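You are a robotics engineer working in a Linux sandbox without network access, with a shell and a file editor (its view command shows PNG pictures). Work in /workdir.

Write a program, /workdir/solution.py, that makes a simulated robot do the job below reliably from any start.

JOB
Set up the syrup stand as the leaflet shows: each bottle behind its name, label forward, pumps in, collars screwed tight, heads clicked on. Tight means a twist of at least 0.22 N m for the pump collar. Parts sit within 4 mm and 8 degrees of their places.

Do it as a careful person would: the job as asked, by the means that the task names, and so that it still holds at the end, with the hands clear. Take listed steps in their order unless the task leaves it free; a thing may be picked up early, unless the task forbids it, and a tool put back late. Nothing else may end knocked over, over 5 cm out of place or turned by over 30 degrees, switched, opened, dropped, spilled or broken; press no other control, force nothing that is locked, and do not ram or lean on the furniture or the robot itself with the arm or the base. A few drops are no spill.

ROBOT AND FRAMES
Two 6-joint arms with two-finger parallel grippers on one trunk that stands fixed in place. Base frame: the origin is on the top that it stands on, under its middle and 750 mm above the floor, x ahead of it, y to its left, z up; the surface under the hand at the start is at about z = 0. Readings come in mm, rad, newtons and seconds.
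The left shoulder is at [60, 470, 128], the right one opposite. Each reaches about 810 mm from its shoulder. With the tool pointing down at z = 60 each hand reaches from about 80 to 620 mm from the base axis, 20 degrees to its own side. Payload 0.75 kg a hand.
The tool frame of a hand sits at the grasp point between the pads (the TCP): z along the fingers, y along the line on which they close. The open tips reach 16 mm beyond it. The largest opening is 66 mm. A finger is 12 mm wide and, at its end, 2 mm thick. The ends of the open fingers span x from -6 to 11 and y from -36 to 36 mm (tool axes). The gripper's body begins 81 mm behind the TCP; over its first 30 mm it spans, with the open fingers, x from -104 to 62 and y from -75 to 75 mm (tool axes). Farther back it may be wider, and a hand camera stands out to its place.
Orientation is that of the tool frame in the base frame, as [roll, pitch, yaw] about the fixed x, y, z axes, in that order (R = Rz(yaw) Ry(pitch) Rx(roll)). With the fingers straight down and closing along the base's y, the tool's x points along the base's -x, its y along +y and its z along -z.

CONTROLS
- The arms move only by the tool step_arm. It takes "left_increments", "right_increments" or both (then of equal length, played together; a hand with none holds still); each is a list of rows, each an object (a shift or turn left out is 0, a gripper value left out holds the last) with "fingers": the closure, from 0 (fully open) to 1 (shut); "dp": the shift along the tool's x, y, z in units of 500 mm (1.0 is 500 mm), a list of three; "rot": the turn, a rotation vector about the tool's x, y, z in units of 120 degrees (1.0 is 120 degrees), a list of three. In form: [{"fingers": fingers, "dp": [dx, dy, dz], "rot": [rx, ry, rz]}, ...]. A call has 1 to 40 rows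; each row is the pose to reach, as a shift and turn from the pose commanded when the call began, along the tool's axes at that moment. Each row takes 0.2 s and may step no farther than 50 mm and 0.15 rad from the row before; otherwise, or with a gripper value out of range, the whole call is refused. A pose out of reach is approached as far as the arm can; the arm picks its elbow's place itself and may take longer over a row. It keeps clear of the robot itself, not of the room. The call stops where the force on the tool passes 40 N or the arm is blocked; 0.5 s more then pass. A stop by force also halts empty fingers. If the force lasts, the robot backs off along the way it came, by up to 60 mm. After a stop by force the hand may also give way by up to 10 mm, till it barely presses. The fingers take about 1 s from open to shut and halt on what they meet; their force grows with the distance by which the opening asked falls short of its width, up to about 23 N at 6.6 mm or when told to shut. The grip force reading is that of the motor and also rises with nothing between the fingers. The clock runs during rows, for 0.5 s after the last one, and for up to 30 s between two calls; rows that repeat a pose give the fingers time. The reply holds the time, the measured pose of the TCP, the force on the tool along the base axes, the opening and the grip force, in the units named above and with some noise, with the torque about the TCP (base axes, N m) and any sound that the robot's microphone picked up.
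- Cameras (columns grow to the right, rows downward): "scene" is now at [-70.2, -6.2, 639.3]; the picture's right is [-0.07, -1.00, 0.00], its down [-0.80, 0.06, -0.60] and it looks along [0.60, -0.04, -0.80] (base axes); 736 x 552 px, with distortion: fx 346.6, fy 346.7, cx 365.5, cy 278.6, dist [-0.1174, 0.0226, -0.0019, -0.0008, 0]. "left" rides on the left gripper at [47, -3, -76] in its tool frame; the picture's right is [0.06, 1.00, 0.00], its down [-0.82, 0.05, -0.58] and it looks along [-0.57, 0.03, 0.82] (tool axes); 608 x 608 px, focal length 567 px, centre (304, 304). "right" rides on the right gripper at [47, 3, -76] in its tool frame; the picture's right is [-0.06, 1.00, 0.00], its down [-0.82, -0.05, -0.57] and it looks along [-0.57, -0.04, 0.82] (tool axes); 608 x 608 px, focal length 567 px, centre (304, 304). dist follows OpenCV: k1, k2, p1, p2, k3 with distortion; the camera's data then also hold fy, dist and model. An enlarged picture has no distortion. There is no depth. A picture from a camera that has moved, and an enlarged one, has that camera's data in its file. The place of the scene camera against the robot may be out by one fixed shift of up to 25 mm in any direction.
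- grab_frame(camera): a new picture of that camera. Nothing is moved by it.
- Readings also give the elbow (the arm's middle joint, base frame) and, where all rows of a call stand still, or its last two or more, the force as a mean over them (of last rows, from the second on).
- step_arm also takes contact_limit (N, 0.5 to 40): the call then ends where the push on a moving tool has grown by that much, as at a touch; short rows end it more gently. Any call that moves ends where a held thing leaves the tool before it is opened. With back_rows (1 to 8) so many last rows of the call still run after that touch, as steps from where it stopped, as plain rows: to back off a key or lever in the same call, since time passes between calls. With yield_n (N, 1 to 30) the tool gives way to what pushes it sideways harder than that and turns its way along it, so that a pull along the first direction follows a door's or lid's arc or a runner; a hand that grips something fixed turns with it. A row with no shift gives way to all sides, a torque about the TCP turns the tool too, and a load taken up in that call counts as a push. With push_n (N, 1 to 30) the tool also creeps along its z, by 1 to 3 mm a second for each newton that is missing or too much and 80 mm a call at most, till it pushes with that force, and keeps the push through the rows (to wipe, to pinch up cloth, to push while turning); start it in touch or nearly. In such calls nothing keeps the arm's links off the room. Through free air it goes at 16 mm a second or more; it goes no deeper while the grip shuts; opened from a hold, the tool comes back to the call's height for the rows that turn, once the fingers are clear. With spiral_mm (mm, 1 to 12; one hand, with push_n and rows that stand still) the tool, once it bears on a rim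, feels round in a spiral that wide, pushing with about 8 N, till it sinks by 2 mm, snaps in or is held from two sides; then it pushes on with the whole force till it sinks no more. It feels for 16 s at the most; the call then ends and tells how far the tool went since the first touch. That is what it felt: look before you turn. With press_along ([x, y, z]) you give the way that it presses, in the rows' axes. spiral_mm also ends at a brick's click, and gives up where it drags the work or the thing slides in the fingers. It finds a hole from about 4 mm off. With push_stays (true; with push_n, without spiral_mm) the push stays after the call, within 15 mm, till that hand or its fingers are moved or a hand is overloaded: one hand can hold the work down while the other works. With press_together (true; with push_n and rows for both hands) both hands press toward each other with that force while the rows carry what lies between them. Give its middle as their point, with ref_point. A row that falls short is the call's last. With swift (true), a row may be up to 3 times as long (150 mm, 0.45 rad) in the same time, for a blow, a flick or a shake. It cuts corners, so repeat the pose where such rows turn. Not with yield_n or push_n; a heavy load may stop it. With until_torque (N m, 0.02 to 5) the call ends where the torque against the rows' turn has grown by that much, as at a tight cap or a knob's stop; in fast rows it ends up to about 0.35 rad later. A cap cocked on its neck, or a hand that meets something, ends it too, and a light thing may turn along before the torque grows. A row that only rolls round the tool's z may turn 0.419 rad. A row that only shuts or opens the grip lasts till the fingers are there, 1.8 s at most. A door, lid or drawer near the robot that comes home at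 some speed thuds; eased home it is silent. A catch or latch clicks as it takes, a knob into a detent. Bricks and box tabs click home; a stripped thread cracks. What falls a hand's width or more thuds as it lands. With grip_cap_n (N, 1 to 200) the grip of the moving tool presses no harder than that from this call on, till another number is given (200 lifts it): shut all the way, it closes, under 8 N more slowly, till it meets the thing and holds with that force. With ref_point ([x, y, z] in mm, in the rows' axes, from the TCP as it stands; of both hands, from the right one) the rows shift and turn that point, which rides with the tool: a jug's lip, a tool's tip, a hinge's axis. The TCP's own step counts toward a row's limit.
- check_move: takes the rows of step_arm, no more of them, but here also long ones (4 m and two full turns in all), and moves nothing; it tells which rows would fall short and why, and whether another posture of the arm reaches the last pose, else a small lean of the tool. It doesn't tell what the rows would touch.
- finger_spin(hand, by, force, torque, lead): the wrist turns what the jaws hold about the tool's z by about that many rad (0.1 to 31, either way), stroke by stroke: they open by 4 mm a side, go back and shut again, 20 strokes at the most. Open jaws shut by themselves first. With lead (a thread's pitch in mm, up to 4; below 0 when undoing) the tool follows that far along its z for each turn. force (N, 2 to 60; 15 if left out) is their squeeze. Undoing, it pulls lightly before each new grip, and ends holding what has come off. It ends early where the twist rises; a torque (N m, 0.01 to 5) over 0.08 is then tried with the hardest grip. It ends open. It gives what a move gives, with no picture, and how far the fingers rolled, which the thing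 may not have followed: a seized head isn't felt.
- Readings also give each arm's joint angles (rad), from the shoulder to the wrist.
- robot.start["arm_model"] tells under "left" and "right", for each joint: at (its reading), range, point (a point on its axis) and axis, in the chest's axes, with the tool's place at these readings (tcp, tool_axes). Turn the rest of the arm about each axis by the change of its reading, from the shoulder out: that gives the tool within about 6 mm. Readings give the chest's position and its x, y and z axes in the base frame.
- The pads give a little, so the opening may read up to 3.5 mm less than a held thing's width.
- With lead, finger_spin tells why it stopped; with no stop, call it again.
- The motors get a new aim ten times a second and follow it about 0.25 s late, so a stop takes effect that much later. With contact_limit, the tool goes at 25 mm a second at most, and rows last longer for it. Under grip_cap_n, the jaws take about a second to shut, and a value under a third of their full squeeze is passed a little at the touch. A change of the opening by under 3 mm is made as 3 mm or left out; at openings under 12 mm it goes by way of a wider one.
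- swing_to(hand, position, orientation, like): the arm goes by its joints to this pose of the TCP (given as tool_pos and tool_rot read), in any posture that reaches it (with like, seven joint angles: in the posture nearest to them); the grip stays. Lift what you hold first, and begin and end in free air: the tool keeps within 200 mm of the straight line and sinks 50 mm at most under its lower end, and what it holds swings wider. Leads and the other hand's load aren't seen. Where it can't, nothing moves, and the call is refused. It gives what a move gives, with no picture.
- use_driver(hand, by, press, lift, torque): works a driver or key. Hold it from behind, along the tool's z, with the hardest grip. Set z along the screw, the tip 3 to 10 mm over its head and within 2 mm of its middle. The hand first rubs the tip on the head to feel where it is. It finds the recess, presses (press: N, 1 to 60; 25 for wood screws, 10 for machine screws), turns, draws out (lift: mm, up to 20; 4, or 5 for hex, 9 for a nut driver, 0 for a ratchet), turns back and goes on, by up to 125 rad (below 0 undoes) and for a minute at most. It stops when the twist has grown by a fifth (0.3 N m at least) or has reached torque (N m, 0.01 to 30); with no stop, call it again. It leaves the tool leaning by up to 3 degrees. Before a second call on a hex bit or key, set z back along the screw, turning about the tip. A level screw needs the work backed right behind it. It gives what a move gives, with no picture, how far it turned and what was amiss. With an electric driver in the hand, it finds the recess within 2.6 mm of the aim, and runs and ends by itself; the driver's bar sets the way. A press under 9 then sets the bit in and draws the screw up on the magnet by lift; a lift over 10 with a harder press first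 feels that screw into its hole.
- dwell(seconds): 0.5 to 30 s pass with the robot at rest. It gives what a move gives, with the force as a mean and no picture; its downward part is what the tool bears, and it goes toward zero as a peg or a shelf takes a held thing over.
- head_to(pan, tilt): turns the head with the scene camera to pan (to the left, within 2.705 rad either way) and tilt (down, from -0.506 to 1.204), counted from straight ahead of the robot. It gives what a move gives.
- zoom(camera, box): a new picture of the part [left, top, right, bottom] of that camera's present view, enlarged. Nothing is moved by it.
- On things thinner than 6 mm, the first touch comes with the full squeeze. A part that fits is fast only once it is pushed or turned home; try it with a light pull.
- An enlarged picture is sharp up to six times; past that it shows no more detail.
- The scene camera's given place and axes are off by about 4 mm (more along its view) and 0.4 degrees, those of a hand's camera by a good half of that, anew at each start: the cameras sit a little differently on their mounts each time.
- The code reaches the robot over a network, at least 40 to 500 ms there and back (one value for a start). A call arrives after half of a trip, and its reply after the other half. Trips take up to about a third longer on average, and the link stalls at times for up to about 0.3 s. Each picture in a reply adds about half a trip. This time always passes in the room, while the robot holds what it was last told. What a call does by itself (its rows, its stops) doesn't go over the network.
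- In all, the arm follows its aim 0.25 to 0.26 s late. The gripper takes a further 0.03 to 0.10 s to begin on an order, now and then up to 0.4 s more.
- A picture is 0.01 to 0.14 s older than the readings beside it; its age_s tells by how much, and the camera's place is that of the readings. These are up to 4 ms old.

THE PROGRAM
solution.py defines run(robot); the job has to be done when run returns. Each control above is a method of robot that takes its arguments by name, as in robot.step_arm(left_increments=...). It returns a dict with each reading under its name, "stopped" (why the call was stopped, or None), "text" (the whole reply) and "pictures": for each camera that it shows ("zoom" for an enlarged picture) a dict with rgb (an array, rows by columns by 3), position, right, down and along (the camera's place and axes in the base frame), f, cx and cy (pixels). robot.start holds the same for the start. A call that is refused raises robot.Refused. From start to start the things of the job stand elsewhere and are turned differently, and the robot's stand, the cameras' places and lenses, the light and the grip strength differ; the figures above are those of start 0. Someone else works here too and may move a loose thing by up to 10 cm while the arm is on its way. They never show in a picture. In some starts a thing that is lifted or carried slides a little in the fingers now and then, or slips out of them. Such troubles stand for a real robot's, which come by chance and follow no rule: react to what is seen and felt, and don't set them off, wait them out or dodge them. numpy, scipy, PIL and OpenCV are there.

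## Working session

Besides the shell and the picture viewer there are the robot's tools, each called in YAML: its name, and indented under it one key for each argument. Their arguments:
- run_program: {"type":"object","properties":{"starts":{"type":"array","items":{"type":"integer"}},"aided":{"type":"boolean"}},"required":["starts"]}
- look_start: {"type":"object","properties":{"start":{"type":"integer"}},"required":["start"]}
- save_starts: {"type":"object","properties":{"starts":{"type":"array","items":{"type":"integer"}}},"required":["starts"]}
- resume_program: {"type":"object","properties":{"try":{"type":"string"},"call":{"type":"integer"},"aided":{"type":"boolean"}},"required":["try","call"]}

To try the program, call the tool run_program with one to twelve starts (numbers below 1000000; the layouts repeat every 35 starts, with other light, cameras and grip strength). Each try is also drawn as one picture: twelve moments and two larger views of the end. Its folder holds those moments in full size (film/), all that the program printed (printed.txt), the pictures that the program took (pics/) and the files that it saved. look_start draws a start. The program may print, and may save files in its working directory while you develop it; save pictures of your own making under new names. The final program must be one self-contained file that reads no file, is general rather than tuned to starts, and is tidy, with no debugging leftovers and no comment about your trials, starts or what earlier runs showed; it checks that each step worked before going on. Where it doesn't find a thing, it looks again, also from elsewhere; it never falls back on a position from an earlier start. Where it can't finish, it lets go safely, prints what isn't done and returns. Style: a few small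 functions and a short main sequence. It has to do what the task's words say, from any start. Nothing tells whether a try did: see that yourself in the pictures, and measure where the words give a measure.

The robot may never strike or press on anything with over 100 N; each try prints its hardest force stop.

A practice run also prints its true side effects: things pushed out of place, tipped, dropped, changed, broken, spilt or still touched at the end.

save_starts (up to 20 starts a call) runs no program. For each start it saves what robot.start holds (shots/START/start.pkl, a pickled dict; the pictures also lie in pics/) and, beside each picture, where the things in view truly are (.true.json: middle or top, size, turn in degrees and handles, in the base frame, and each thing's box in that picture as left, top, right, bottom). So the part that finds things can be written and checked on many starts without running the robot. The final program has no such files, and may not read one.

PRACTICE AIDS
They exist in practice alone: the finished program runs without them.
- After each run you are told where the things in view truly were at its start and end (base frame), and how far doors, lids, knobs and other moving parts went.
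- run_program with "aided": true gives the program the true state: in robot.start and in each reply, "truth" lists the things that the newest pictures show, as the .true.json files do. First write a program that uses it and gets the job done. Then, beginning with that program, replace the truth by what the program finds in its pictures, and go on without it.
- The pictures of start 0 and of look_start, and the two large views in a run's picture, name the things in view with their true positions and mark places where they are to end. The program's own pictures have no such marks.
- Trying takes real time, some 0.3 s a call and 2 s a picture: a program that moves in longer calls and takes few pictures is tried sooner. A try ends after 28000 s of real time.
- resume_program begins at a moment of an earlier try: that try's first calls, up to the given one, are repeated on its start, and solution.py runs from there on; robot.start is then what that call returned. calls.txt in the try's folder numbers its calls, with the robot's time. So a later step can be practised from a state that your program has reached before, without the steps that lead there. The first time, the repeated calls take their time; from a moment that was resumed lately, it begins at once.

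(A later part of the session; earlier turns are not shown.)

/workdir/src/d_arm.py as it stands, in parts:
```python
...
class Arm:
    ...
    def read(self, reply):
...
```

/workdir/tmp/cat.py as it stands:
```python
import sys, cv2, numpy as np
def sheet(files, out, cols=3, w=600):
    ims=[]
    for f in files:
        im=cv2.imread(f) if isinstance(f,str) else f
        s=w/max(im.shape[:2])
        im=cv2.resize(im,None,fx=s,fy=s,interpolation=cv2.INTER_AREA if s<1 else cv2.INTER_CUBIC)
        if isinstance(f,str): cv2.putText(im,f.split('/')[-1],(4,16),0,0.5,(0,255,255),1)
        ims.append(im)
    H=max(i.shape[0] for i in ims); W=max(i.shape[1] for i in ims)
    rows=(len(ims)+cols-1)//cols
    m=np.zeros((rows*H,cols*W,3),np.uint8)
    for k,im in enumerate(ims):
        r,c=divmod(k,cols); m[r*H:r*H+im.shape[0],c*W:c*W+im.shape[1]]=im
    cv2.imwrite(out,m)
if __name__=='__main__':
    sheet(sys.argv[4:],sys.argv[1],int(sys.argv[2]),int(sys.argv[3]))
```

```bash
cd /workdir; ls --time-style=full-iso -ld runs/026*; grep -n -B14 -A3 'recover' runs/026_start38/log.txt | cut -c1-220 | head -80; sed -n '/head clicked/,$p' runs/026_start38/log.txt | cut -c1-220
```

```text
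drwxr-xr-x 4 agent agent 12288 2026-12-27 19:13:41.553256148 +0000 runs/026_start0
drwxr-xr-x 4 agent agent 12288 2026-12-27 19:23:47.829278307 +0000 runs/026_start10
drwxr-xr-x 4 agent agent 12288 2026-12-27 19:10:57.581250155 +0000 runs/026_start22
drwxr-xr-x 4 agent agent 12288 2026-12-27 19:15:01.441259068 +0000 runs/026_start38
73-   #105 t231 travel left (212.0 261.1 172.4 yaw 57 tilt 0)
74-    #106 t231 locate o012_bottle (211.7 261.9 0.6 yaw 12 lean 0.0) moved [-0.2  0.8  2.2] [-0.   0.  -0.2] sup 0.73
75-     #110 t237 creep 3  off [ 0.2 -0.8 -0.2] z/F 18.4/4 9.2/4 -0.2/3 lat 0.6 0.1 0.8
76-    #111 t237 locate o013_bottle (211.5 261.9 0.2 yaw 12 lean 0.0) moved [-0.2 -0.  -0.3] [-0.   0.   0.4] sup 0.67
77-     #111 t237 settle 0 [ 0.4 -0.8  0.2]
78-   #114 t240 PICKED bottle left open 25.9 grip pt [ 3.  -1.7  4.8]
79-   #116 t251 travel left (256.2 40.7 180.3 yaw -135 tilt 8)
80-    #117 t251 locate o014_stand (257.4 -40.2 0.2 yaw 0 lean 0.0) moved [-0.3  0.2  0.2] [ 0. -0. -0.] sup 0.53
81-    #120 t253 locate o015_stand (257.3 -40.1 -0.1 yaw 0 lean 0.0) moved [-0.3  0.3 -0.1] [-0. -0. -0.] sup 0.54
82-     #124 t259 creep 4  off [ 0.1 -1.  31.6] z/F 34.2/-3 31.8/1 31.6/15 31.6/-1 lat 1.0 0.8 0.8 1.0
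83-    #127 t261 locate o016_stand (257.6 -40.3 0.2 yaw 0 lean 0.0) moved [-0.1  0.1  0.2] [ 0. -0. -0.] sup 0.61
84-     #131 t267 creep 4  off [-0.3 -3.4 30.8] z/F 31.4/2 31.4/6 31.0/22 30.8/10 lat 0.6 0.7 3.0 3.4
85-    #134 t268 locate o017_stand (257.4 -40.2 -0.0 yaw 0 lean 0.0) moved [-0.2  0.2 -0. ] [-0.  -0.   0.1] sup 0.69
86-     #137 t273 creep 3  off [ 1.5  0.2 30.9] z/F 31.1/9 30.3/26 30.9/-1 lat 1.7 2.6 1.5
87:!! recover #138 t273 a bottle does not go home
88-   #140 t284 travel left (211.4 265.6 171.9 yaw 58 tilt 8)
89-     #150 t294 creep 6  off [-0.9 -2.1 11.4] z/F 38.5/-2 30.0/-1 23.1/-1 16.3/-1 11.3/10 11.4/-6 lat 0.4 0.3 0.6 3.5 2.3
90-== #156 t303 bottle in 85
--
92-   #157 t303 PICK bottle (211.5 261.9 0.2 yaw -78 lean 0.0) cost 0
93-   #159 t310 travel left (211.5 261.9 174.2 yaw -33 tilt 0)
94-    #160 t310 locate o018_bottle (204.4 250.3 0.2 yaw -78 lean 0.0) moved [ -7.1 -11.6   0. ] [-0.   0.   0.3] sup 0.64
95-     #164 t316 creep 3  off [-0.1  0.  -0.1] z/F 18.2/3 9.3/4 -0.1/4 lat 0.5 0.9 0.1
96-    #165 t316 locate o019_bottle (204.4 249.9 -0.3 yaw -78 lean 0.0) moved [-0.1 -0.3 -0.5] [-0.  0.  0.] sup 0.60
97-     #165 t316 settle 0 [-0.1  0.4  0.3]
98-   #168 t320 PICKED bottle left open 25.9 grip pt [ 1.7 -0.2  8.9]
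99-   #169 t326 travel left (255.9 43.3 184.8 yaw -135 tilt 3)
100-    #170 t326 locate o020_stand (257.4 -40.3 0.1 yaw 0 lean 0.0) moved [-0.3  0.1  0.1] [ 0. -0.  0.] sup 0.64
101-    #173 t329 locate o021_stand (257.5 -40.1 0.3 yaw 0 lean 0.0) moved [-0.2  0.3  0.3] [ 0. -0. -0.] sup 0.66
102-     #180 t338 creep 7  off [1.6 0.7 4.7] z/F 36.8/-3 27.9/-3 22.5/-2 15.2/-1 7.2/-1 4.7/13 4.7/2 lat 0.5 1.3 1.3 1.7 1.7
103-    #184 t342 locate o022_bottle (259.2 44.8 11.5 yaw 180 lean 0.2) moved [ 2.  -0.1  1.2] [ 0.   0.2 -0.2] sup 0.75
104-    #188 t350 locate scene bottle (257.7 43.8 9.6 yaw 179 lean 0.0) moved [-1.5 -0.9 -0.4] [ 0.   0.  -1.1] sup 0.63
105-   faces {0: 0.0}
106:!! recover #188 t350 a label does not face forward
107-== #190 t350 bottle in 85
108-   faces {0: 0.0}
109-   #192 t358 travel right (246.2 -124.4 215.0 yaw 89 tilt 15)
== #655 t1061 head clicked 85
   #658 t1072 travel left (257.1 45.3 254.0 yaw -65 tilt 0)
    #659 t1072 locate o099_head (256.6 44.6 173.6 yaw 177 lean 0.0) moved [-0.5 -0.6  2.6] [-0.   0.  -2.5] sup 0.74
      [669 step_arm t=1084] heard: snap SNAP ['heard: snap']
     #670 t1085 creep 9 SNAP off [-1.2 -1.2 15.1] z/F 32.8/1 29.4/2 28.3/0 23.2/2 23.1/4 22.0/8 20.0/16 15.4/20 15.1/8 lat 0.6 0.8 2.2 2.4 1.7
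    #673 t1090 locate o100_head (256.4 45.0 166.8 yaw 175 lean 0.0) moved [-0.2  0.4 -6.9] [-0.   0.  -1.4] sup 0.69
== #673 t1090 head clicked 0
   #676 t1101 travel right (257.0 -40.0 254.0 yaw 65 tilt 0)
    #677 t1101 locate o101_head (256.4 -40.1 173.5 yaw -178 lean 0.0) moved [-0.6 -0.2  2.5] [-0.   0.   1.1] sup 0.81
      [687 step_arm t=1114] heard: snap SNAP ['heard: snap']
     #688 t1116 creep 9 SNAP off [ 0.7 -0.1 14.8] z/F 30.9/2 28.4/2 24.8/2 23.8/-0 22.1/6 21.6/8 19.2/16 15.2/26 14.8/10 lat 0.4 0.2 0.6 0.5 0.7
    #691 t1119 locate o102_head (256.2 -40.0 166.1 yaw -178 lean 0.0) moved [-0.2  0.1 -7.3] [-0.   0.   0.2] sup 0.66
== #691 t1119 head clicked -85
   #693 t1123 travel right (258.2 -125.4 254.0 yaw 60 tilt 0)
    #694 t1123 locate o103_head (257.9 -125.5 171.4 yaw -179 lean 0.0) moved [-0.2 -0.1  0.4] [-0.   0.   0.7] sup 0.80
      [704 step_arm t=1136] heard: snap SNAP ['heard: snap']
     #705 t1137 creep 9 SNAP off [-1.9  1.  17.2] z/F 37.1/2 33.8/1 29.3/1 28.3/1 24.7/3 22.1/5 21.5/16 17.2/18 17.2/6 lat 0.4 0.4 2.3 2.6 2.2
    #708 t1140 locate o104_head (256.9 -125.0 166.8 yaw -176 lean 0.0) moved [-1.1  0.5 -4.6] [0.  0.  2.7] sup 0.63
END #709 t1145
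```

```bash
cd /workdir && grep -n -B26 -A3 -m1 'recover' runs/026_start10/log.txt | cut -c1-220; sed -n '/head on -85/,$p' runs/026_start10/log.txt | cut -c1-220 | head -90
```

```text
65-    #100 t243 locate o010_bottle (277.0 -90.4 11.0 yaw 179 lean 0.5) moved [-0.4  1.3  0.7] [ 0.4 -0.3 -1.3] sup 0.63
66-    #104 t250 locate scene bottle (276.1 -89.4 9.8 yaw -179 lean 0.0) moved [-0.9  0.9 -0.2] [ 0. -0.  2.] sup 0.68
67-   faces {0: 1.0}
68-== #104 t250 bottle in 85
69-   faces {180: 0.0}
70-   #106 t257 travel left (246.9 323.4 215.0 yaw -64 tilt 15)
71-    #107 t257 locate o011_bottle (335.8 164.1 -0.3 yaw 27 lean 0.0) moved [ 2.  -0.6 -0.2] [-0.  -0.   0.4] sup 0.84
72-   faces {180: 0.0, 90: 0.0}
73-   #109 t269 travel right (388.6 -157.1 215.0 yaw 102 tilt 30)
74-    #110 t269 locate o012_bottle (333.9 166.2 -0.8 yaw 27 lean 0.0) moved [-1.9  2.  -0.4] [0.  0.  0.6] sup 0.74
75-   faces {180: 0.0, 90: 0.0, 270: 1.0}
76-   #110 t269 PICK bottle (333.9 166.2 -0.8 yaw -63 lean 0.0) cost 8
77-   #113 t282 travel left (328.9 158.3 173.1 yaw 57 tilt 10)
78-    #114 t282 locate o013_bottle (334.1 165.8 0.7 yaw -63 lean 0.0) moved [ 0.2 -0.3  1.5] [-0.   0.  -0.2] sup 0.64
79-     #118 t288 creep 3  off [-1.  -0.5  0.2] z/F 18.3/4 9.2/3 0.2/4 lat 3.1 1.8 1.1
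80-    #119 t288 locate o014_bottle (334.4 165.7 0.3 yaw -63 lean 0.0) moved [ 0.2 -0.1 -0.4] [-0. -0. -0.] sup 0.60
81-     #122 t292 settle 3 [ 0.3  0.7 -0.1]
82-   #125 t296 PICKED bottle left open 26.8 grip pt [ 3.7 -0.8 15. ]
83-   #126 t306 travel left (278.8 -9.8 190.8 yaw -57 tilt 4)
84-    #127 t306 locate o015_stand (276.2 -91.9 0.1 yaw 1 lean 0.0) moved [-0.6 -0.9  0.1] [0. 0. 0.] sup 0.60
85-    #130 t309 locate o016_stand (276.6 -93.9 0.4 yaw 0 lean 0.0) moved [-0.2 -2.9  0.4] [ 0.   0.  -0.1] sup 0.66
86-     #136 t318 creep 6  off [-3.3 -3.6 24.3] z/F 29.5/-2 28.7/-3 28.5/3 28.3/5 23.8/20 24.3/9 lat 1.2 1.5 1.2 6.0 4.9
87-    #139 t320 locate o017_stand (276.5 -90.4 -0.0 yaw 0 lean 0.0) moved [-0.3  0.6 -0. ] [-0.   0.  -0.1] sup 0.75
88-     #142 t325 creep 3  off [ 1.6 -1.5 27.3] z/F 28.4/8 27.2/10 27.3/-2 lat 6.0 2.9 2.2
89-    #145 t327 locate o018_stand (276.5 -90.3 -0.0 yaw 0 lean 0.0) moved [-0.3  0.6 -0. ] [-0.   0.  -0.1] sup 0.78
90-     #149 t334 creep 4  off [ 0.6 -3.  22.4] z/F 29.1/7 27.7/13 22.5/24 22.4/12 lat 4.8 2.0 3.1 3.0
91:!! recover #150 t334 a bottle does not go home
92-   #151 t343 travel left (336.7 166.9 178.3 yaw 71 tilt 3)
93-     #162 t356 creep 7  off [-1.  -3.1  6.2] z/F 39.7/-4 31.7/-1 24.4/-1 14.8/-2 7.5/1 6.2/13 6.2/-6 lat 0.9 0.8 0.8 6.1 3.3
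94-== #168 t366 bottle in 85
== #590 t1031 head on -85
   halfway 128.59 (150.0 -160.0 0.0 yaw 90 lean 0.0)
   #590 t1031 PICK head (239.2 -205.7 1.0 yaw 80 lean 0.0) cost 126
   #592 t1052 travel right (204.9 -225.5 53.1 yaw 30 tilt 45)
    #593 t1052 locate o086_head (233.1 -206.6 -0.2 yaw 82 lean 0.0) moved [-6.1 -0.9 -1.2] [ 0. -0.  2.] sup 0.51
     #597 t1059 creep 3  off [-1.4  0.1 -0.8] z/F 12.2/0 6.0/0 -0.8/2 lat 13.4 6.2 1.4
    #598 t1059 locate o087_head (233.5 -208.2 2.0 yaw 84 lean 0.0) moved [ 0.4 -1.5  2.2] [0.  0.  1.6] sup 0.45
     #601 t1062 settle 3 [-0.1 -1.4 -2. ]
      [602 step_arm t=1064] stopped in row 1 (right hand): the force on the tool passed its limit at 40 N (the readings are from after the stop)  
!! recover #602 t1064 the fingers missed a head
== #607 t1074 head on -85
   halfway 121.43 (150.0 -140.0 0.0 yaw 90 lean 0.0)
   #607 t1074 PICK head (233.5 -208.2 2.0 yaw 84 lean 0.0) cost 102
   #610 t1103 travel right (210.5 -223.4 62.1 yaw -146 tilt 30)
    #611 t1103 locate o088_head (239.1 -204.3 2.3 yaw 84 lean 0.0) moved [5.7 3.8 0.3] [ 0.  0. -0.] sup 0.47
     #615 t1110 creep 3  off [-0.5 -1.1 -0.2] z/F 16.2/2 8.0/2 -0.2/1 lat 8.2 4.4 1.2
    #616 t1110 locate o089_head (241.1 -201.0 2.4 yaw 84 lean 0.0) moved [2.  3.4 0. ] [0. 0. 0.] sup 0.42
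!! recover #616 t1110 a head is not where it should be
#622 t1127 FOUND head [('(375.1 -97.4 0.3 yaw -140 lean 0.0)', 0.75, 0)]
== #622 t1127 head on -85
   #622 t1127 PICK head (375.1 -97.4 0.3 yaw -140 lean 0.0) cost 10
   #624 t1151 travel right (375.1 -97.4 65.8 yaw 30 tilt 0)
    #625 t1151 locate o090_head (375.6 -90.8 1.0 yaw -142 lean 0.0) moved [0.5 6.6 0.7] [ 0.   0.  -1.6] sup 0.27
!! recover #625 t1151 a head is not where it should be
#630 t1160 FOUND head []
== #630 t1160 head on -85
   #631 t1178 travel right (250.7 -420.6 215.0 yaw 12 tilt 0)
#632 t1178 FOUND head []
   #633 t1183 travel right (266.8 -330.6 215.0 yaw 32 tilt 0)
#634 t1183 FOUND head []
   #635 t1188 travel right (288.1 -221.0 215.0 yaw 46 tilt 0)
#636 t1188 FOUND head []
   #638 t1199 travel left (303.1 134.4 215.0 yaw -53 tilt 0)
#639 t1199 FOUND head []
   #640 t1205 travel left (283.7 254.7 215.0 yaw -42 tilt 0)
#641 t1205 FOUND head []
   #642 t1210 travel left (262.4 359.5 215.0 yaw -27 tilt 0)
#643 t1210 FOUND head [('(407.7 349.5 0.2 yaw 112 lean 0.0)', 0.74, 0)]
   halfway 48.08 (390.0 60.0 0.0 yaw -90 lean 0.0)
   #643 t1210 PICK head (407.7 349.5 0.2 yaw 112 lean 0.0) cost 10
   #646 t1231 travel left (412.6 341.6 65.6 yaw 122 tilt 10)
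    #647 t1231 locate o091_head (395.9 352.9 2.3 yaw 104 lean 0.0) moved [-11.8   3.4   2.1] [-0.   0.  -7.4] sup 0.49
     #651 t1238 creep 3  off [ 0.2  0.9 -0.9] z/F 18.2/4 10.4/5 -0.9/2 lat 3.7 1.1 0.9
    #652 t1238 locate o092_head (396.6 353.0 3.2 yaw 103 lean 0.0) moved [0.7 0.1 0.9] [-0.  -0.  -1.1] sup 0.52
     #653 t1239 settle 1 [ 0.3 -0.2 -0.9]
   #656 t1243 PICKED head left open 21.8 grip pt [-2.  -0.2  8.9]
   #658 t1253 travel left (389.7 63.6 60.9 yaw -81 tilt 10)
     #668 t1264 creep 6  off [ 0.7 -2.  14. ] z/F 23.5/-2 19.7/0 16.8/2 14.5/4 13.9/13 14.0/-2 lat 0.7 0.7 1.5 2.8 2.1
     #676 t1273 creep 5  off [ 0.6 -1.3 12. ] z/F 20.6/2 13.9/7 13.8/7 11.6/15 12.0/-1 lat 0.7 2.2 1.0 2.6 1.4
     #683 t1280 creep 4  off [ 2.7 -1.6 13.8] z/F 14.1/3 14.3/6 13.6/15 13.8/5 lat 3.0 1.2 2.8 3.1
!! recover #684 t1280 a head does not go home
   #686 t1291 travel left (399.1 345.6 54.3 yaw 109 tilt 13)
     #696 t1302 creep 6  off [-0.4  0.4 10.4] z/F 24.3/-2 21.1/-1 16.7/4 11.9/3 10.2/8 10.4/-1 lat 1.3 0.6 0.6 0.6 0.6
#702 t1314 FOUND head []
== #702 t1314 head on -85
   #703 t1331 travel right (250.7 -420.6 215.0 yaw 12 tilt 0)
#704 t1331 FOUND head []
   #705 t1336 travel right (266.8 -330.6 215.0 yaw 32 tilt 0)
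#706 t1336 FOUND head []
   #707 t1342 travel right (288.1 -221.0 215.0 yaw 46 tilt 0)
#708 t1342 FOUND head []
   #710 t1353 travel left (303.1 134.4 215.0 yaw -53 tilt 0)
#711 t1353 FOUND head []
   #712 t1359 travel left (283.7 254.7 215.0 yaw -42 tilt 0)
#713 t1359 FOUND head []
   #714 t1365 travel left (262.4 359.5 215.0 yaw -27 tilt 0)
#715 t1365 FOUND head []
   #717 t1374 travel right (124.1 -438.1 215.0 yaw 18 tilt 0)
#718 t1374 FOUND head [('(452.5 -247.4 -0.1 yaw -94 lean 0.0)', 0.76, 0)]
   #718 t1374 PICK head (452.5 -247.4 -0.1 yaw -94 lean 0.0) cost 83
   #721 t1390 travel right (481.1 -274.7 52.0 yaw 136 tilt 45)
    #722 t1390 locate o093_head (453.5 -245.8 0.2 yaw -88 lean 0.0) moved [1.  1.6 0.4] [-0.   0.   5.3] sup 0.79
     #726 t1396 creep 3  off [-0.2 -0.1 -1.6] z/F 11.2/0 4.9/-0 -1.6/-1 lat 12.0 6.5 0.3
    #727 t1396 locate o094_head (453.4 -243.8 -0.0 yaw -84 lean 0.0) moved [-0.1  2.  -0.3] [-0.   0.   4.4] sup 0.75
     #729 t1399 settle 2 [0.5 0.3 0.9]
   #732 t1403 PICKED head right open 21.1 grip pt [-4.3  0.9 12.2]
   #733 t1412 travel right (237.6 -210.8 228.9 yaw 41 tilt 46)
    #734 t1412 locate o095_collar (277.2 -173.6 133.0 yaw 0 lean 0.0) moved [0.2 3.1 1.4] [ 0. -0. -0.] sup 0.54
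    #737 t1416 locate o096_collar (277.0 -176.8 131.5 yaw 0 lean 0.0) moved [0. 0. 0.] [0. 0. 0.] sup 0.00
     #743 t1423 creep 6  off [1.1 0.7 8.2] z/F 22.4/2 18.0/3 12.9/5 8.5/4 8.2/8 8.2/0 lat 0.7 0.6 0.6 1.6 1.3
    #746 t1425 locate o097_collar (277.2 -175.5 132.1 yaw 0 lean 0.0) moved [0.2 1.3 0.6] [ 0. -0. -0.] sup 0.17
     #753 t1434 creep 7  off [-2.3 -1.2 -0.5] z/F 19.8/2 14.6/4 10.8/4 8.4/5 8.3/9 4.8/10 -0.5/-5 lat 0.9 0.8 1.7 2.3 2.6
!! recover #753 t1434 a head has slipped from the fingers
#758 t1443 FOUND head []
== #758 t1443 head on -85
   #759 t1462 travel right (250.7 -420.6 215.0 yaw 12 tilt 0)
#760 t1462 FOUND head []
   #761 t1467 travel right (266.8 -330.6 215.0 yaw 32 tilt 0)
#762 t1467 FOUND head []
   #763 t1472 travel right (288.1 -221.0 215.0 yaw 46 tilt 0)
```

```bash
cd /workdir && ls runs/026_start38/pics | grep -E '^(11[0-9]|12[0-9])_' | grep png | tr '\n' ' '; ls runs/026_start10/pics | grep -E '^(12[0-9]|13[0-9])_' | grep png | tr '\n' ' '; grep -h PICKED runs/026_*/log.txt | awk '{print $4,$5,$7,$10,$11,$12,$13}' | sort | tr '\n' ';'; python3 tmp/cat.py tmp/b.png 3 560 runs/026_start38/o013_bottle.jpg runs/026_start38/pics/114_left.png runs/026_start38/pics/117_left.png runs/026_start10/o014_bottle.jpg runs/026_start10/pics/125_left.png runs/026_start10/pics/127_left.png
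```

```text
112_left.png 115_left.png 118_zoom.png 119_zoom.png 120_zoom.png 121_zoom.png 123_left.png 127_left.png 120_left.png 123_left.png 125_zoom.png 126_zoom.png 127_zoom.png 128_zoom.png 131_left.png 135_right.png 139_left.png bottle left 25.9 [ 1.6 -0.8 10.2];bottle left 25.9 [ 1.7 -0.2 8.9];bottle left 25.9 [ 3. -1.7 4.8];bottle left 25.9 [-0.1 -0.4 12.1] ;bottle left 25.9 [-2.5 -1.1 10.6] ;bottle left 26.0 [ 4.5 -0.9 11.5];bottle left 26.0 [-1.6 -0.8 11. ];bottle left 26.7 [ 0.6 -0.5 10.8];bottle left 26.7 [ 2.3 -0.7 10.5];bottle left 26.8 [ 0.3 -1. 8.6];bottle left 26.8 [ 3.7 -0.8 15.;bottle left 26.8 [-1.7 -0.5 10.7] ;bottle right 26.7 [ 0.5 -0.8 10.9];bottle right 26.8 [ 0.3 -0.5 10.1];bottle right 26.8 [-0.9 -0.5 9.5] ;collar right 32.7 [ 1.8 -0.2 8.9];collar right 32.8 [-0. -0.8 7.8] ;collar right 32.8 [-1.4 -0.5 7.3] ;collar right 32.9 [ 0.4 -0.1 7.3];collar right 33.1 [-0.2 -0.8 8.7] ;collar right 33.1 [-0.3 -0.5 9.5] ;collar right 33.1 [-1. -0.3 8.7] ;collar right 33.4 [ 1.2 -0.7 7.7];collar right 33.5 [ 1.1 -0.1 9.7];collar right 33.6 [ 0.4 -0.8 7.6];collar right 33.6 [ 0.7 -0.9 7.6];collar right 33.7 [ 0. -0.4 9.9];head left 21.8 [-2. -0.2 8.9] ;head right 21.1 [-4.3 0.9 12.2] ;head right 22.4 [ 0.2 -0.2 6.8];head right 22.4 [ 0.2 -0.7 7.3];head right 22.4 [ 0.3 -0.2 7.8];head right 22.8 [ 0.5 -0.8 7.2];head right 22.9 [-0.3 -0.4 7.4] ;head right 23.0 [-1. -0.3 7.9] ;head right 23.2 [ 1.6 -0.7 9.7];head right 23.2 [-0.4 -0.7 8.1] ;head right 23.5 [ 1.2 -0.2 9.7];head right 23.7 [-1. -0.8 9.1] ;head right 24.0 [-0.1 -0.9 12.7] ;head right 24.4 [ 2.5 -0.8 13.1];pump right 11.5 [ 0.9 -0.6 9.2];pump right 11.5 [-0.3 -0.7 7.1] ;pump right 11.5 [-0.4 -0.8 7.9] ;pump right 11.6 [ 0. -0.7 8.2];pump right 11.6 [ 0.1 -0.7 10.4];pump right 11.6 [ 0.9 -0.7 8.4];pump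 right 11.6 [ 1.5 -0.2 11.4];pump right 11.6 [-0.4 -0.2 8.7] ;pump right 11.6 [-1.1 -0.2 8.6] ;pump right 11.7 [-1.5 -0.4 8. ];pump right 11.7 [-2.1 -0.5 8.2] ;pump right 11.7 [-2.4 -0.4 7.3] ;[ WARN:0@0.012] global loadsave.cpp:275 findDecoder imread_('runs/026_start38/pics/114_left.png'): can't open/read file: check file path/integrity
Traceback (most recent call last):
  File "/workdir/tmp/cat.py", line 17, in <module>
    sheet(sys.argv[4:],sys.argv[1],int(sys.argv[2]),int(sys.argv[3]))
    ~~~~~^^^^^^^^^^^^^^^^^^^^^^^^^^^^^^^^^^^^^^^^^^^^^^^^^^^^^^^^^^^^
  File "/workdir/tmp/cat.py", line 6, in sheet
    s=w/max(im.shape[:2])
            ^^^^^^^^
AttributeError: 'NoneType' object has no attribute 'shape'
```

View /workdir/tmp/b.png

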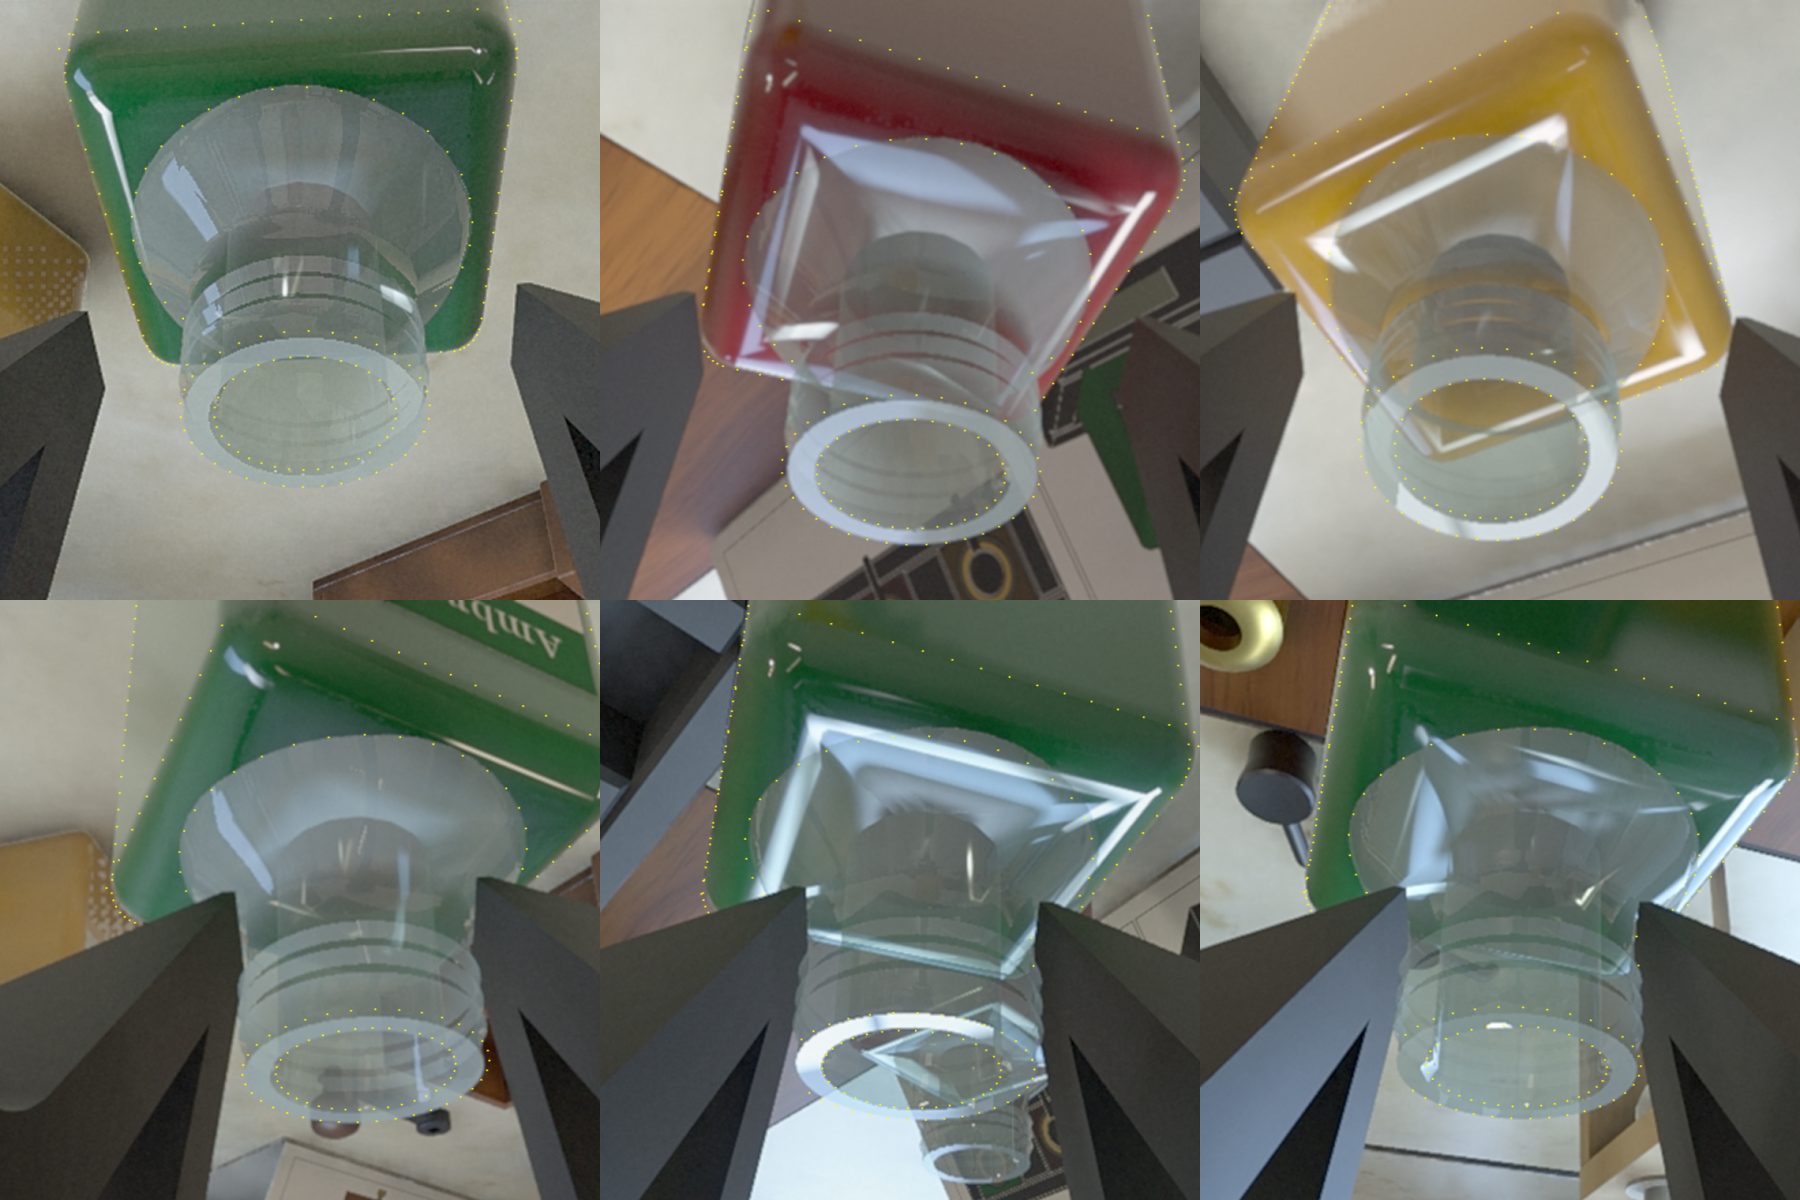

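```bash
cd /workdir && python3 tmp/cat.py tmp/b.png 3 500 runs/026_start38/o013_bottle.jpg runs/026_start38/o014_stand.jpg runs/026_start38/o020_stand.jpg runs/026_start10/o014_bottle.jpg runs/026_start10/o015_stand.jpg runs/026_start10/o017_stand.jpg; for s in 38 10; do python3 -c "
import json,sys
print(open('runs/026_start$s/calls.txt').read().split('\n')[112:118])"; done; ls runs/026_start38/pics | head -30 | tr '\n' ' '
```

```text
['113 240.4 s step_arm', '114 240.6 s grab_frame', '115 246.0 s step_arm', '116 250.8 s step_arm', '117 250.9 s grab_frame', '118 252.4 s step_arm']
['113 282.2 s step_arm', '114 282.4 s grab_frame', '115 284.4 s step_arm', '116 285.7 s step_arm', '117 287.0 s step_arm', '118 288.4 s step_arm']
000_left.json 000_left.png 000_right.json 000_right.png 000_scene.json 000_scene.png 003_scene.json 003_scene.png 004_zoom.json 004_zoom.png 005_zoom.json 005_zoom.png 007_zoom.json 007_zoom.png 008_zoom.json 008_zoom.png 011_left.json 011_left.png 013_left.json 013_left.png 016_left.json 016_left.png 019_left.json 019_left.png 021_left.json 021_left.png 024_left.json 024_left.png 030_right.json 030_right.png 
```

View /workdir/tmp/b.png

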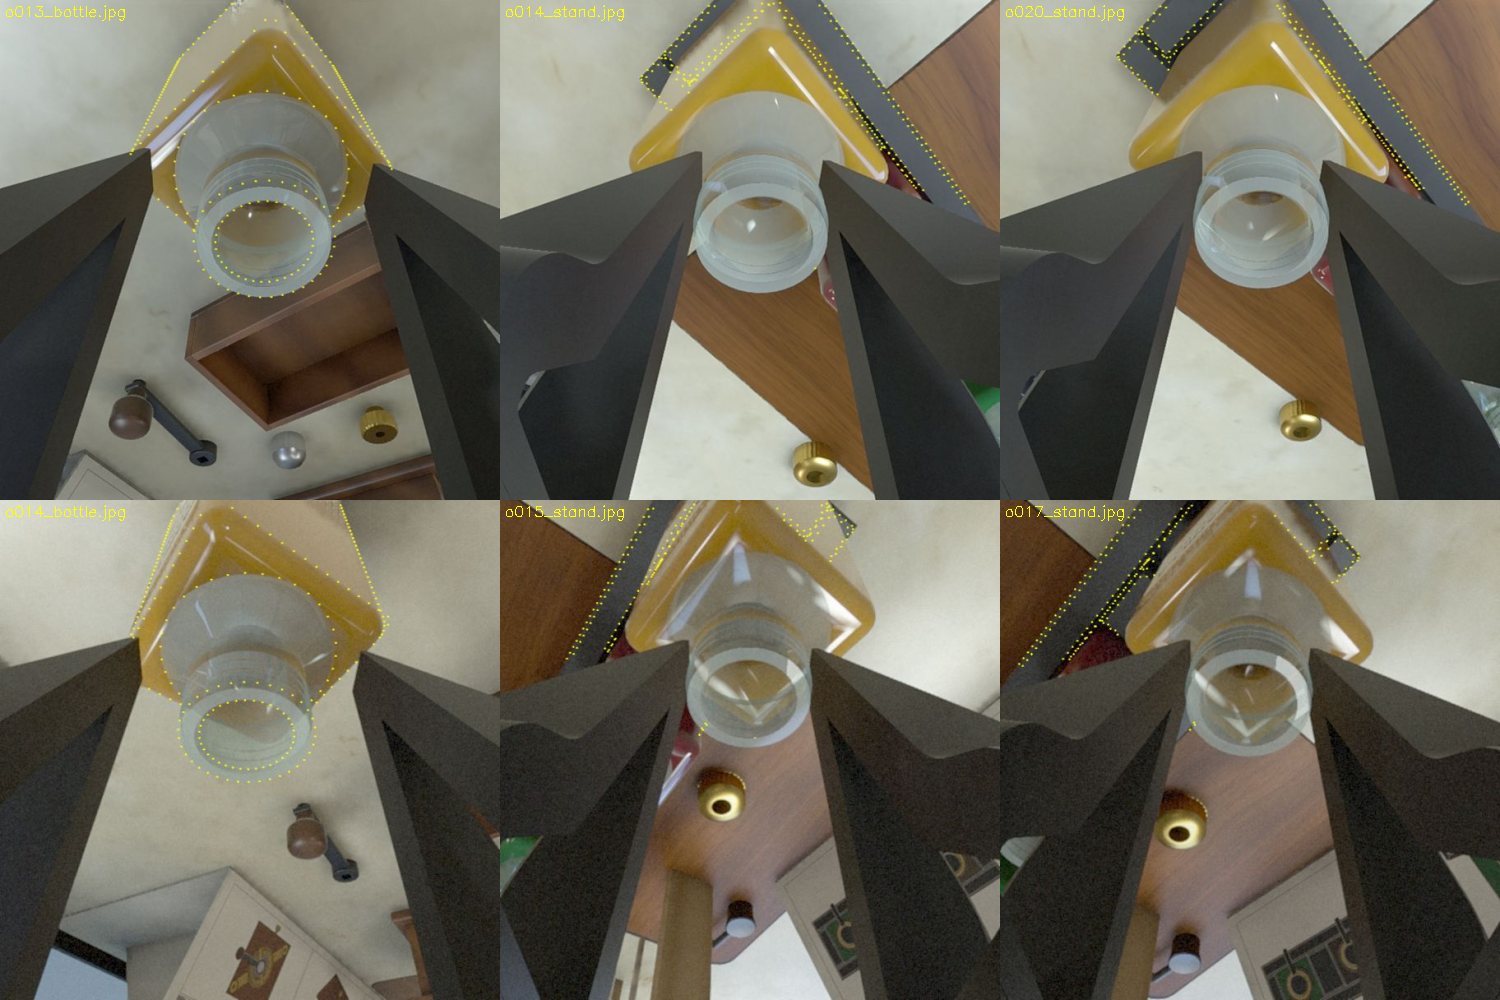

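```bash
cd /workdir && sed -n '107,122p' runs/026_start38/log.txt | cut -c1-160; grep -n "FOUND head" runs/026_start10/log.txt | head -8 | cut -c1-260; ls runs/026_start38/pics/*zoom.png | tr '\n' ' ' | sed 's/runs.026_start38.pics.//g'; ls runs/026_start10/pics/*zoom.png | tr '\n' ' ' | sed 's/runs.026_start10.pics.//g'
```

```text
== #190 t350 bottle in 85
   faces {0: 0.0}
   #192 t358 travel right (246.2 -124.4 215.0 yaw 89 tilt 15)
    #193 t358 locate o023_bottle (258.2 42.4 9.8 yaw -180 lean 0.0) moved [ 0.5 -1.5  0.2] [0.  0.  1.3] sup 0.78
   faces {0: 0.0}
   #195 t369 travel left (250.4 210.4 215.0 yaw -90 tilt 15)
    #196 t369 locate o024_bottle (258.5 44.2 9.4 yaw 179 lean 0.0) moved [ 0.2  1.9 -0.3] [-0.   0.  -0.7] sup 0.82
   faces {0: 0.0, 270: 0.0}
   #197 t376 travel left (312.6 48.7 215.0 yaw 179 tilt 15)
    #198 t376 locate o025_bottle (258.9 43.7 10.7 yaw -180 lean 0.0) moved [ 0.4 -0.6  1.3] [-0.   0.   0.6] sup 0.82
   faces {0: 0.0, 270: 0.0, 180: 0.0}
   #198 t376 PICK bottle (258.9 43.7 10.7 yaw -90 lean 0.0) cost 1
   #200 t386 travel left (258.9 43.7 184.7 yaw -45 tilt 0)
    #201 t386 locate o026_bottle (257.6 44.0 10.3 yaw -90 lean 0.0) moved [-1.3  0.3 -0.5] [-0.  -0.  -0.4] sup 0.72
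     #205 t392 creep 3  off [-0.4  0.3  0.4] z/F 19.9/3 10.2/3 0.4/4 lat 0.5 0.2 0.5
    #206 t392 locate o027_bottle (257.3 44.0 10.2 yaw -89 lean 0.0) moved [-0.3  0.1 -0.1] [0.  0.  1.2] sup 0.69
8:#8 t7 FOUND head [('(196.1 -338.4 -0.3 yaw -107 lean 0.0)', 0.83, 0), ('(282.4 -269.4 -0.2 yaw -70 lean 0.0)', 0.81, 0)]
35:#37 t133 FOUND head [('(239.2 -205.7 1.0 yaw 80 lean 0.0)', 0.73, 0)]
325:#622 t1127 FOUND head [('(375.1 -97.4 0.3 yaw -140 lean 0.0)', 0.75, 0)]
331:#630 t1160 FOUND head []
334:#632 t1178 FOUND head []
336:#634 t1183 FOUND head []
338:#636 t1188 FOUND head []
340:#639 t1199 FOUND head []
004_zoom.png 005_zoom.png 007_zoom.png 008_zoom.png 047_zoom.png 048_zoom.png 049_zoom.png 082_zoom.png 083_zoom.png 084_zoom.png 085_zoom.png 118_zoom.png 119_zoom.png 120_zoom.png 121_zoom.png 180_zoom.png 181_zoom.png 182_zoom.png 214_zoom.png 215_zoom.png 216_zoom.png 217_zoom.png 218_zoom.png 219_zoom.png 259_zoom.png 260_zoom.png 261_zoom.png 006_zoom.png 007_zoom.png 009_zoom.png 011_zoom.png 050_zoom.png 051_zoom.png 052_zoom.png 086_zoom.png 087_zoom.png 088_zoom.png 089_zoom.png 125_zoom.png 126_zoom.png 127_zoom.png 128_zoom.png 197_zoom.png 198_zoom.png 199_zoom.png 231_zoom.png 232_zoom.png 233_zoom.png 656_zoom.png 657_zoom.png 672_zoom.png 673_zoom.png 680_zoom.png 681_zoom.png 754_zoom.png 755_zoom.png 812_zoom.png 813_zoom.png 
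```

```bash
cd /workdir && P=runs/026_start38/pics; Q=runs/026_start10/pics; python3 tmp/cat.py tmp/b.png 3 600 $P/216_zoom.png $P/261_zoom.png runs/026_start10/o086_head.jpg $Q/007_zoom.png $Q/011_zoom.png runs/026_start10/o094_head.jpg; sed -n '123,140p' runs/026_start38/log.txt | cut -c1-160
```

```text
     #207 t394 settle 1 [-0.5 -0.3 -0.6]
   #210 t397 PICKED bottle left open 25.9 grip pt [ 1.6 -0.8 10.2]
   #211 t403 travel left (256.9 42.9 186.2 yaw -134 tilt 0)
    #212 t403 locate o028_stand (257.3 -40.3 0.2 yaw 0 lean 0.0) moved [-0.3  0.   0.2] [-0. -0.  0.] sup 0.83
    #215 t406 locate o029_stand (257.4 -40.3 -0.1 yaw 0 lean 0.0) moved [-0.2  0.1 -0.1] [ 0. -0.  0.] sup 0.85
     #222 t415 creep 7  off [0.8 0.3 3.6] z/F 38.0/-4 31.6/-4 26.1/-0 15.5/-1 7.7/-1 3.6/11 3.6/-5 lat 0.5 1.3 1.1 1.0 0.8
    #226 t419 locate o030_bottle (257.7 44.7 10.3 yaw -180 lean 0.5) moved [0.5 0.  0.4] [-0.3  0.4  0.1] sup 0.76
    #230 t426 locate scene bottle (256.3 43.7 9.7 yaw 178 lean 0.0) moved [-1.4 -1.  -0.3] [ 0.   0.  -1.8] sup 0.63
   faces {0: 1.0}
== #230 t426 pump in 85
   #230 t426 PICK pump (379.9 -325.5 123.3 yaw 0 lean 0.0) cost 76
   #232 t436 travel right (369.8 -363.7 177.4 yaw 75 tilt 45)
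    #233 t436 locate o031_pump (379.2 -324.0 124.7 yaw 0 lean 0.0) moved [-0.7  1.5  1.4] [0. 0. 0.] sup 0.82
     #237 t442 creep 3  off [-0.4  0.4  0.4] z/F 12.6/4 6.3/3 0.4/3 lat 12.6 6.6 0.5
    #238 t442 locate o032_pump (379.3 -324.2 124.7 yaw 0 lean 0.0) moved [ 0.1 -0.2 -0. ] [-0.  0. -0.] sup 0.83
     #238 t442 settle 0 [-0.4  0.5  0.4]
   #241 t447 PICKED pump right open 11.6 grip pt [ 1.5 -0.2 11.4]
   #242 t452 travel right (256.1 36.7 305.5 yaw 90 tilt 45)
```

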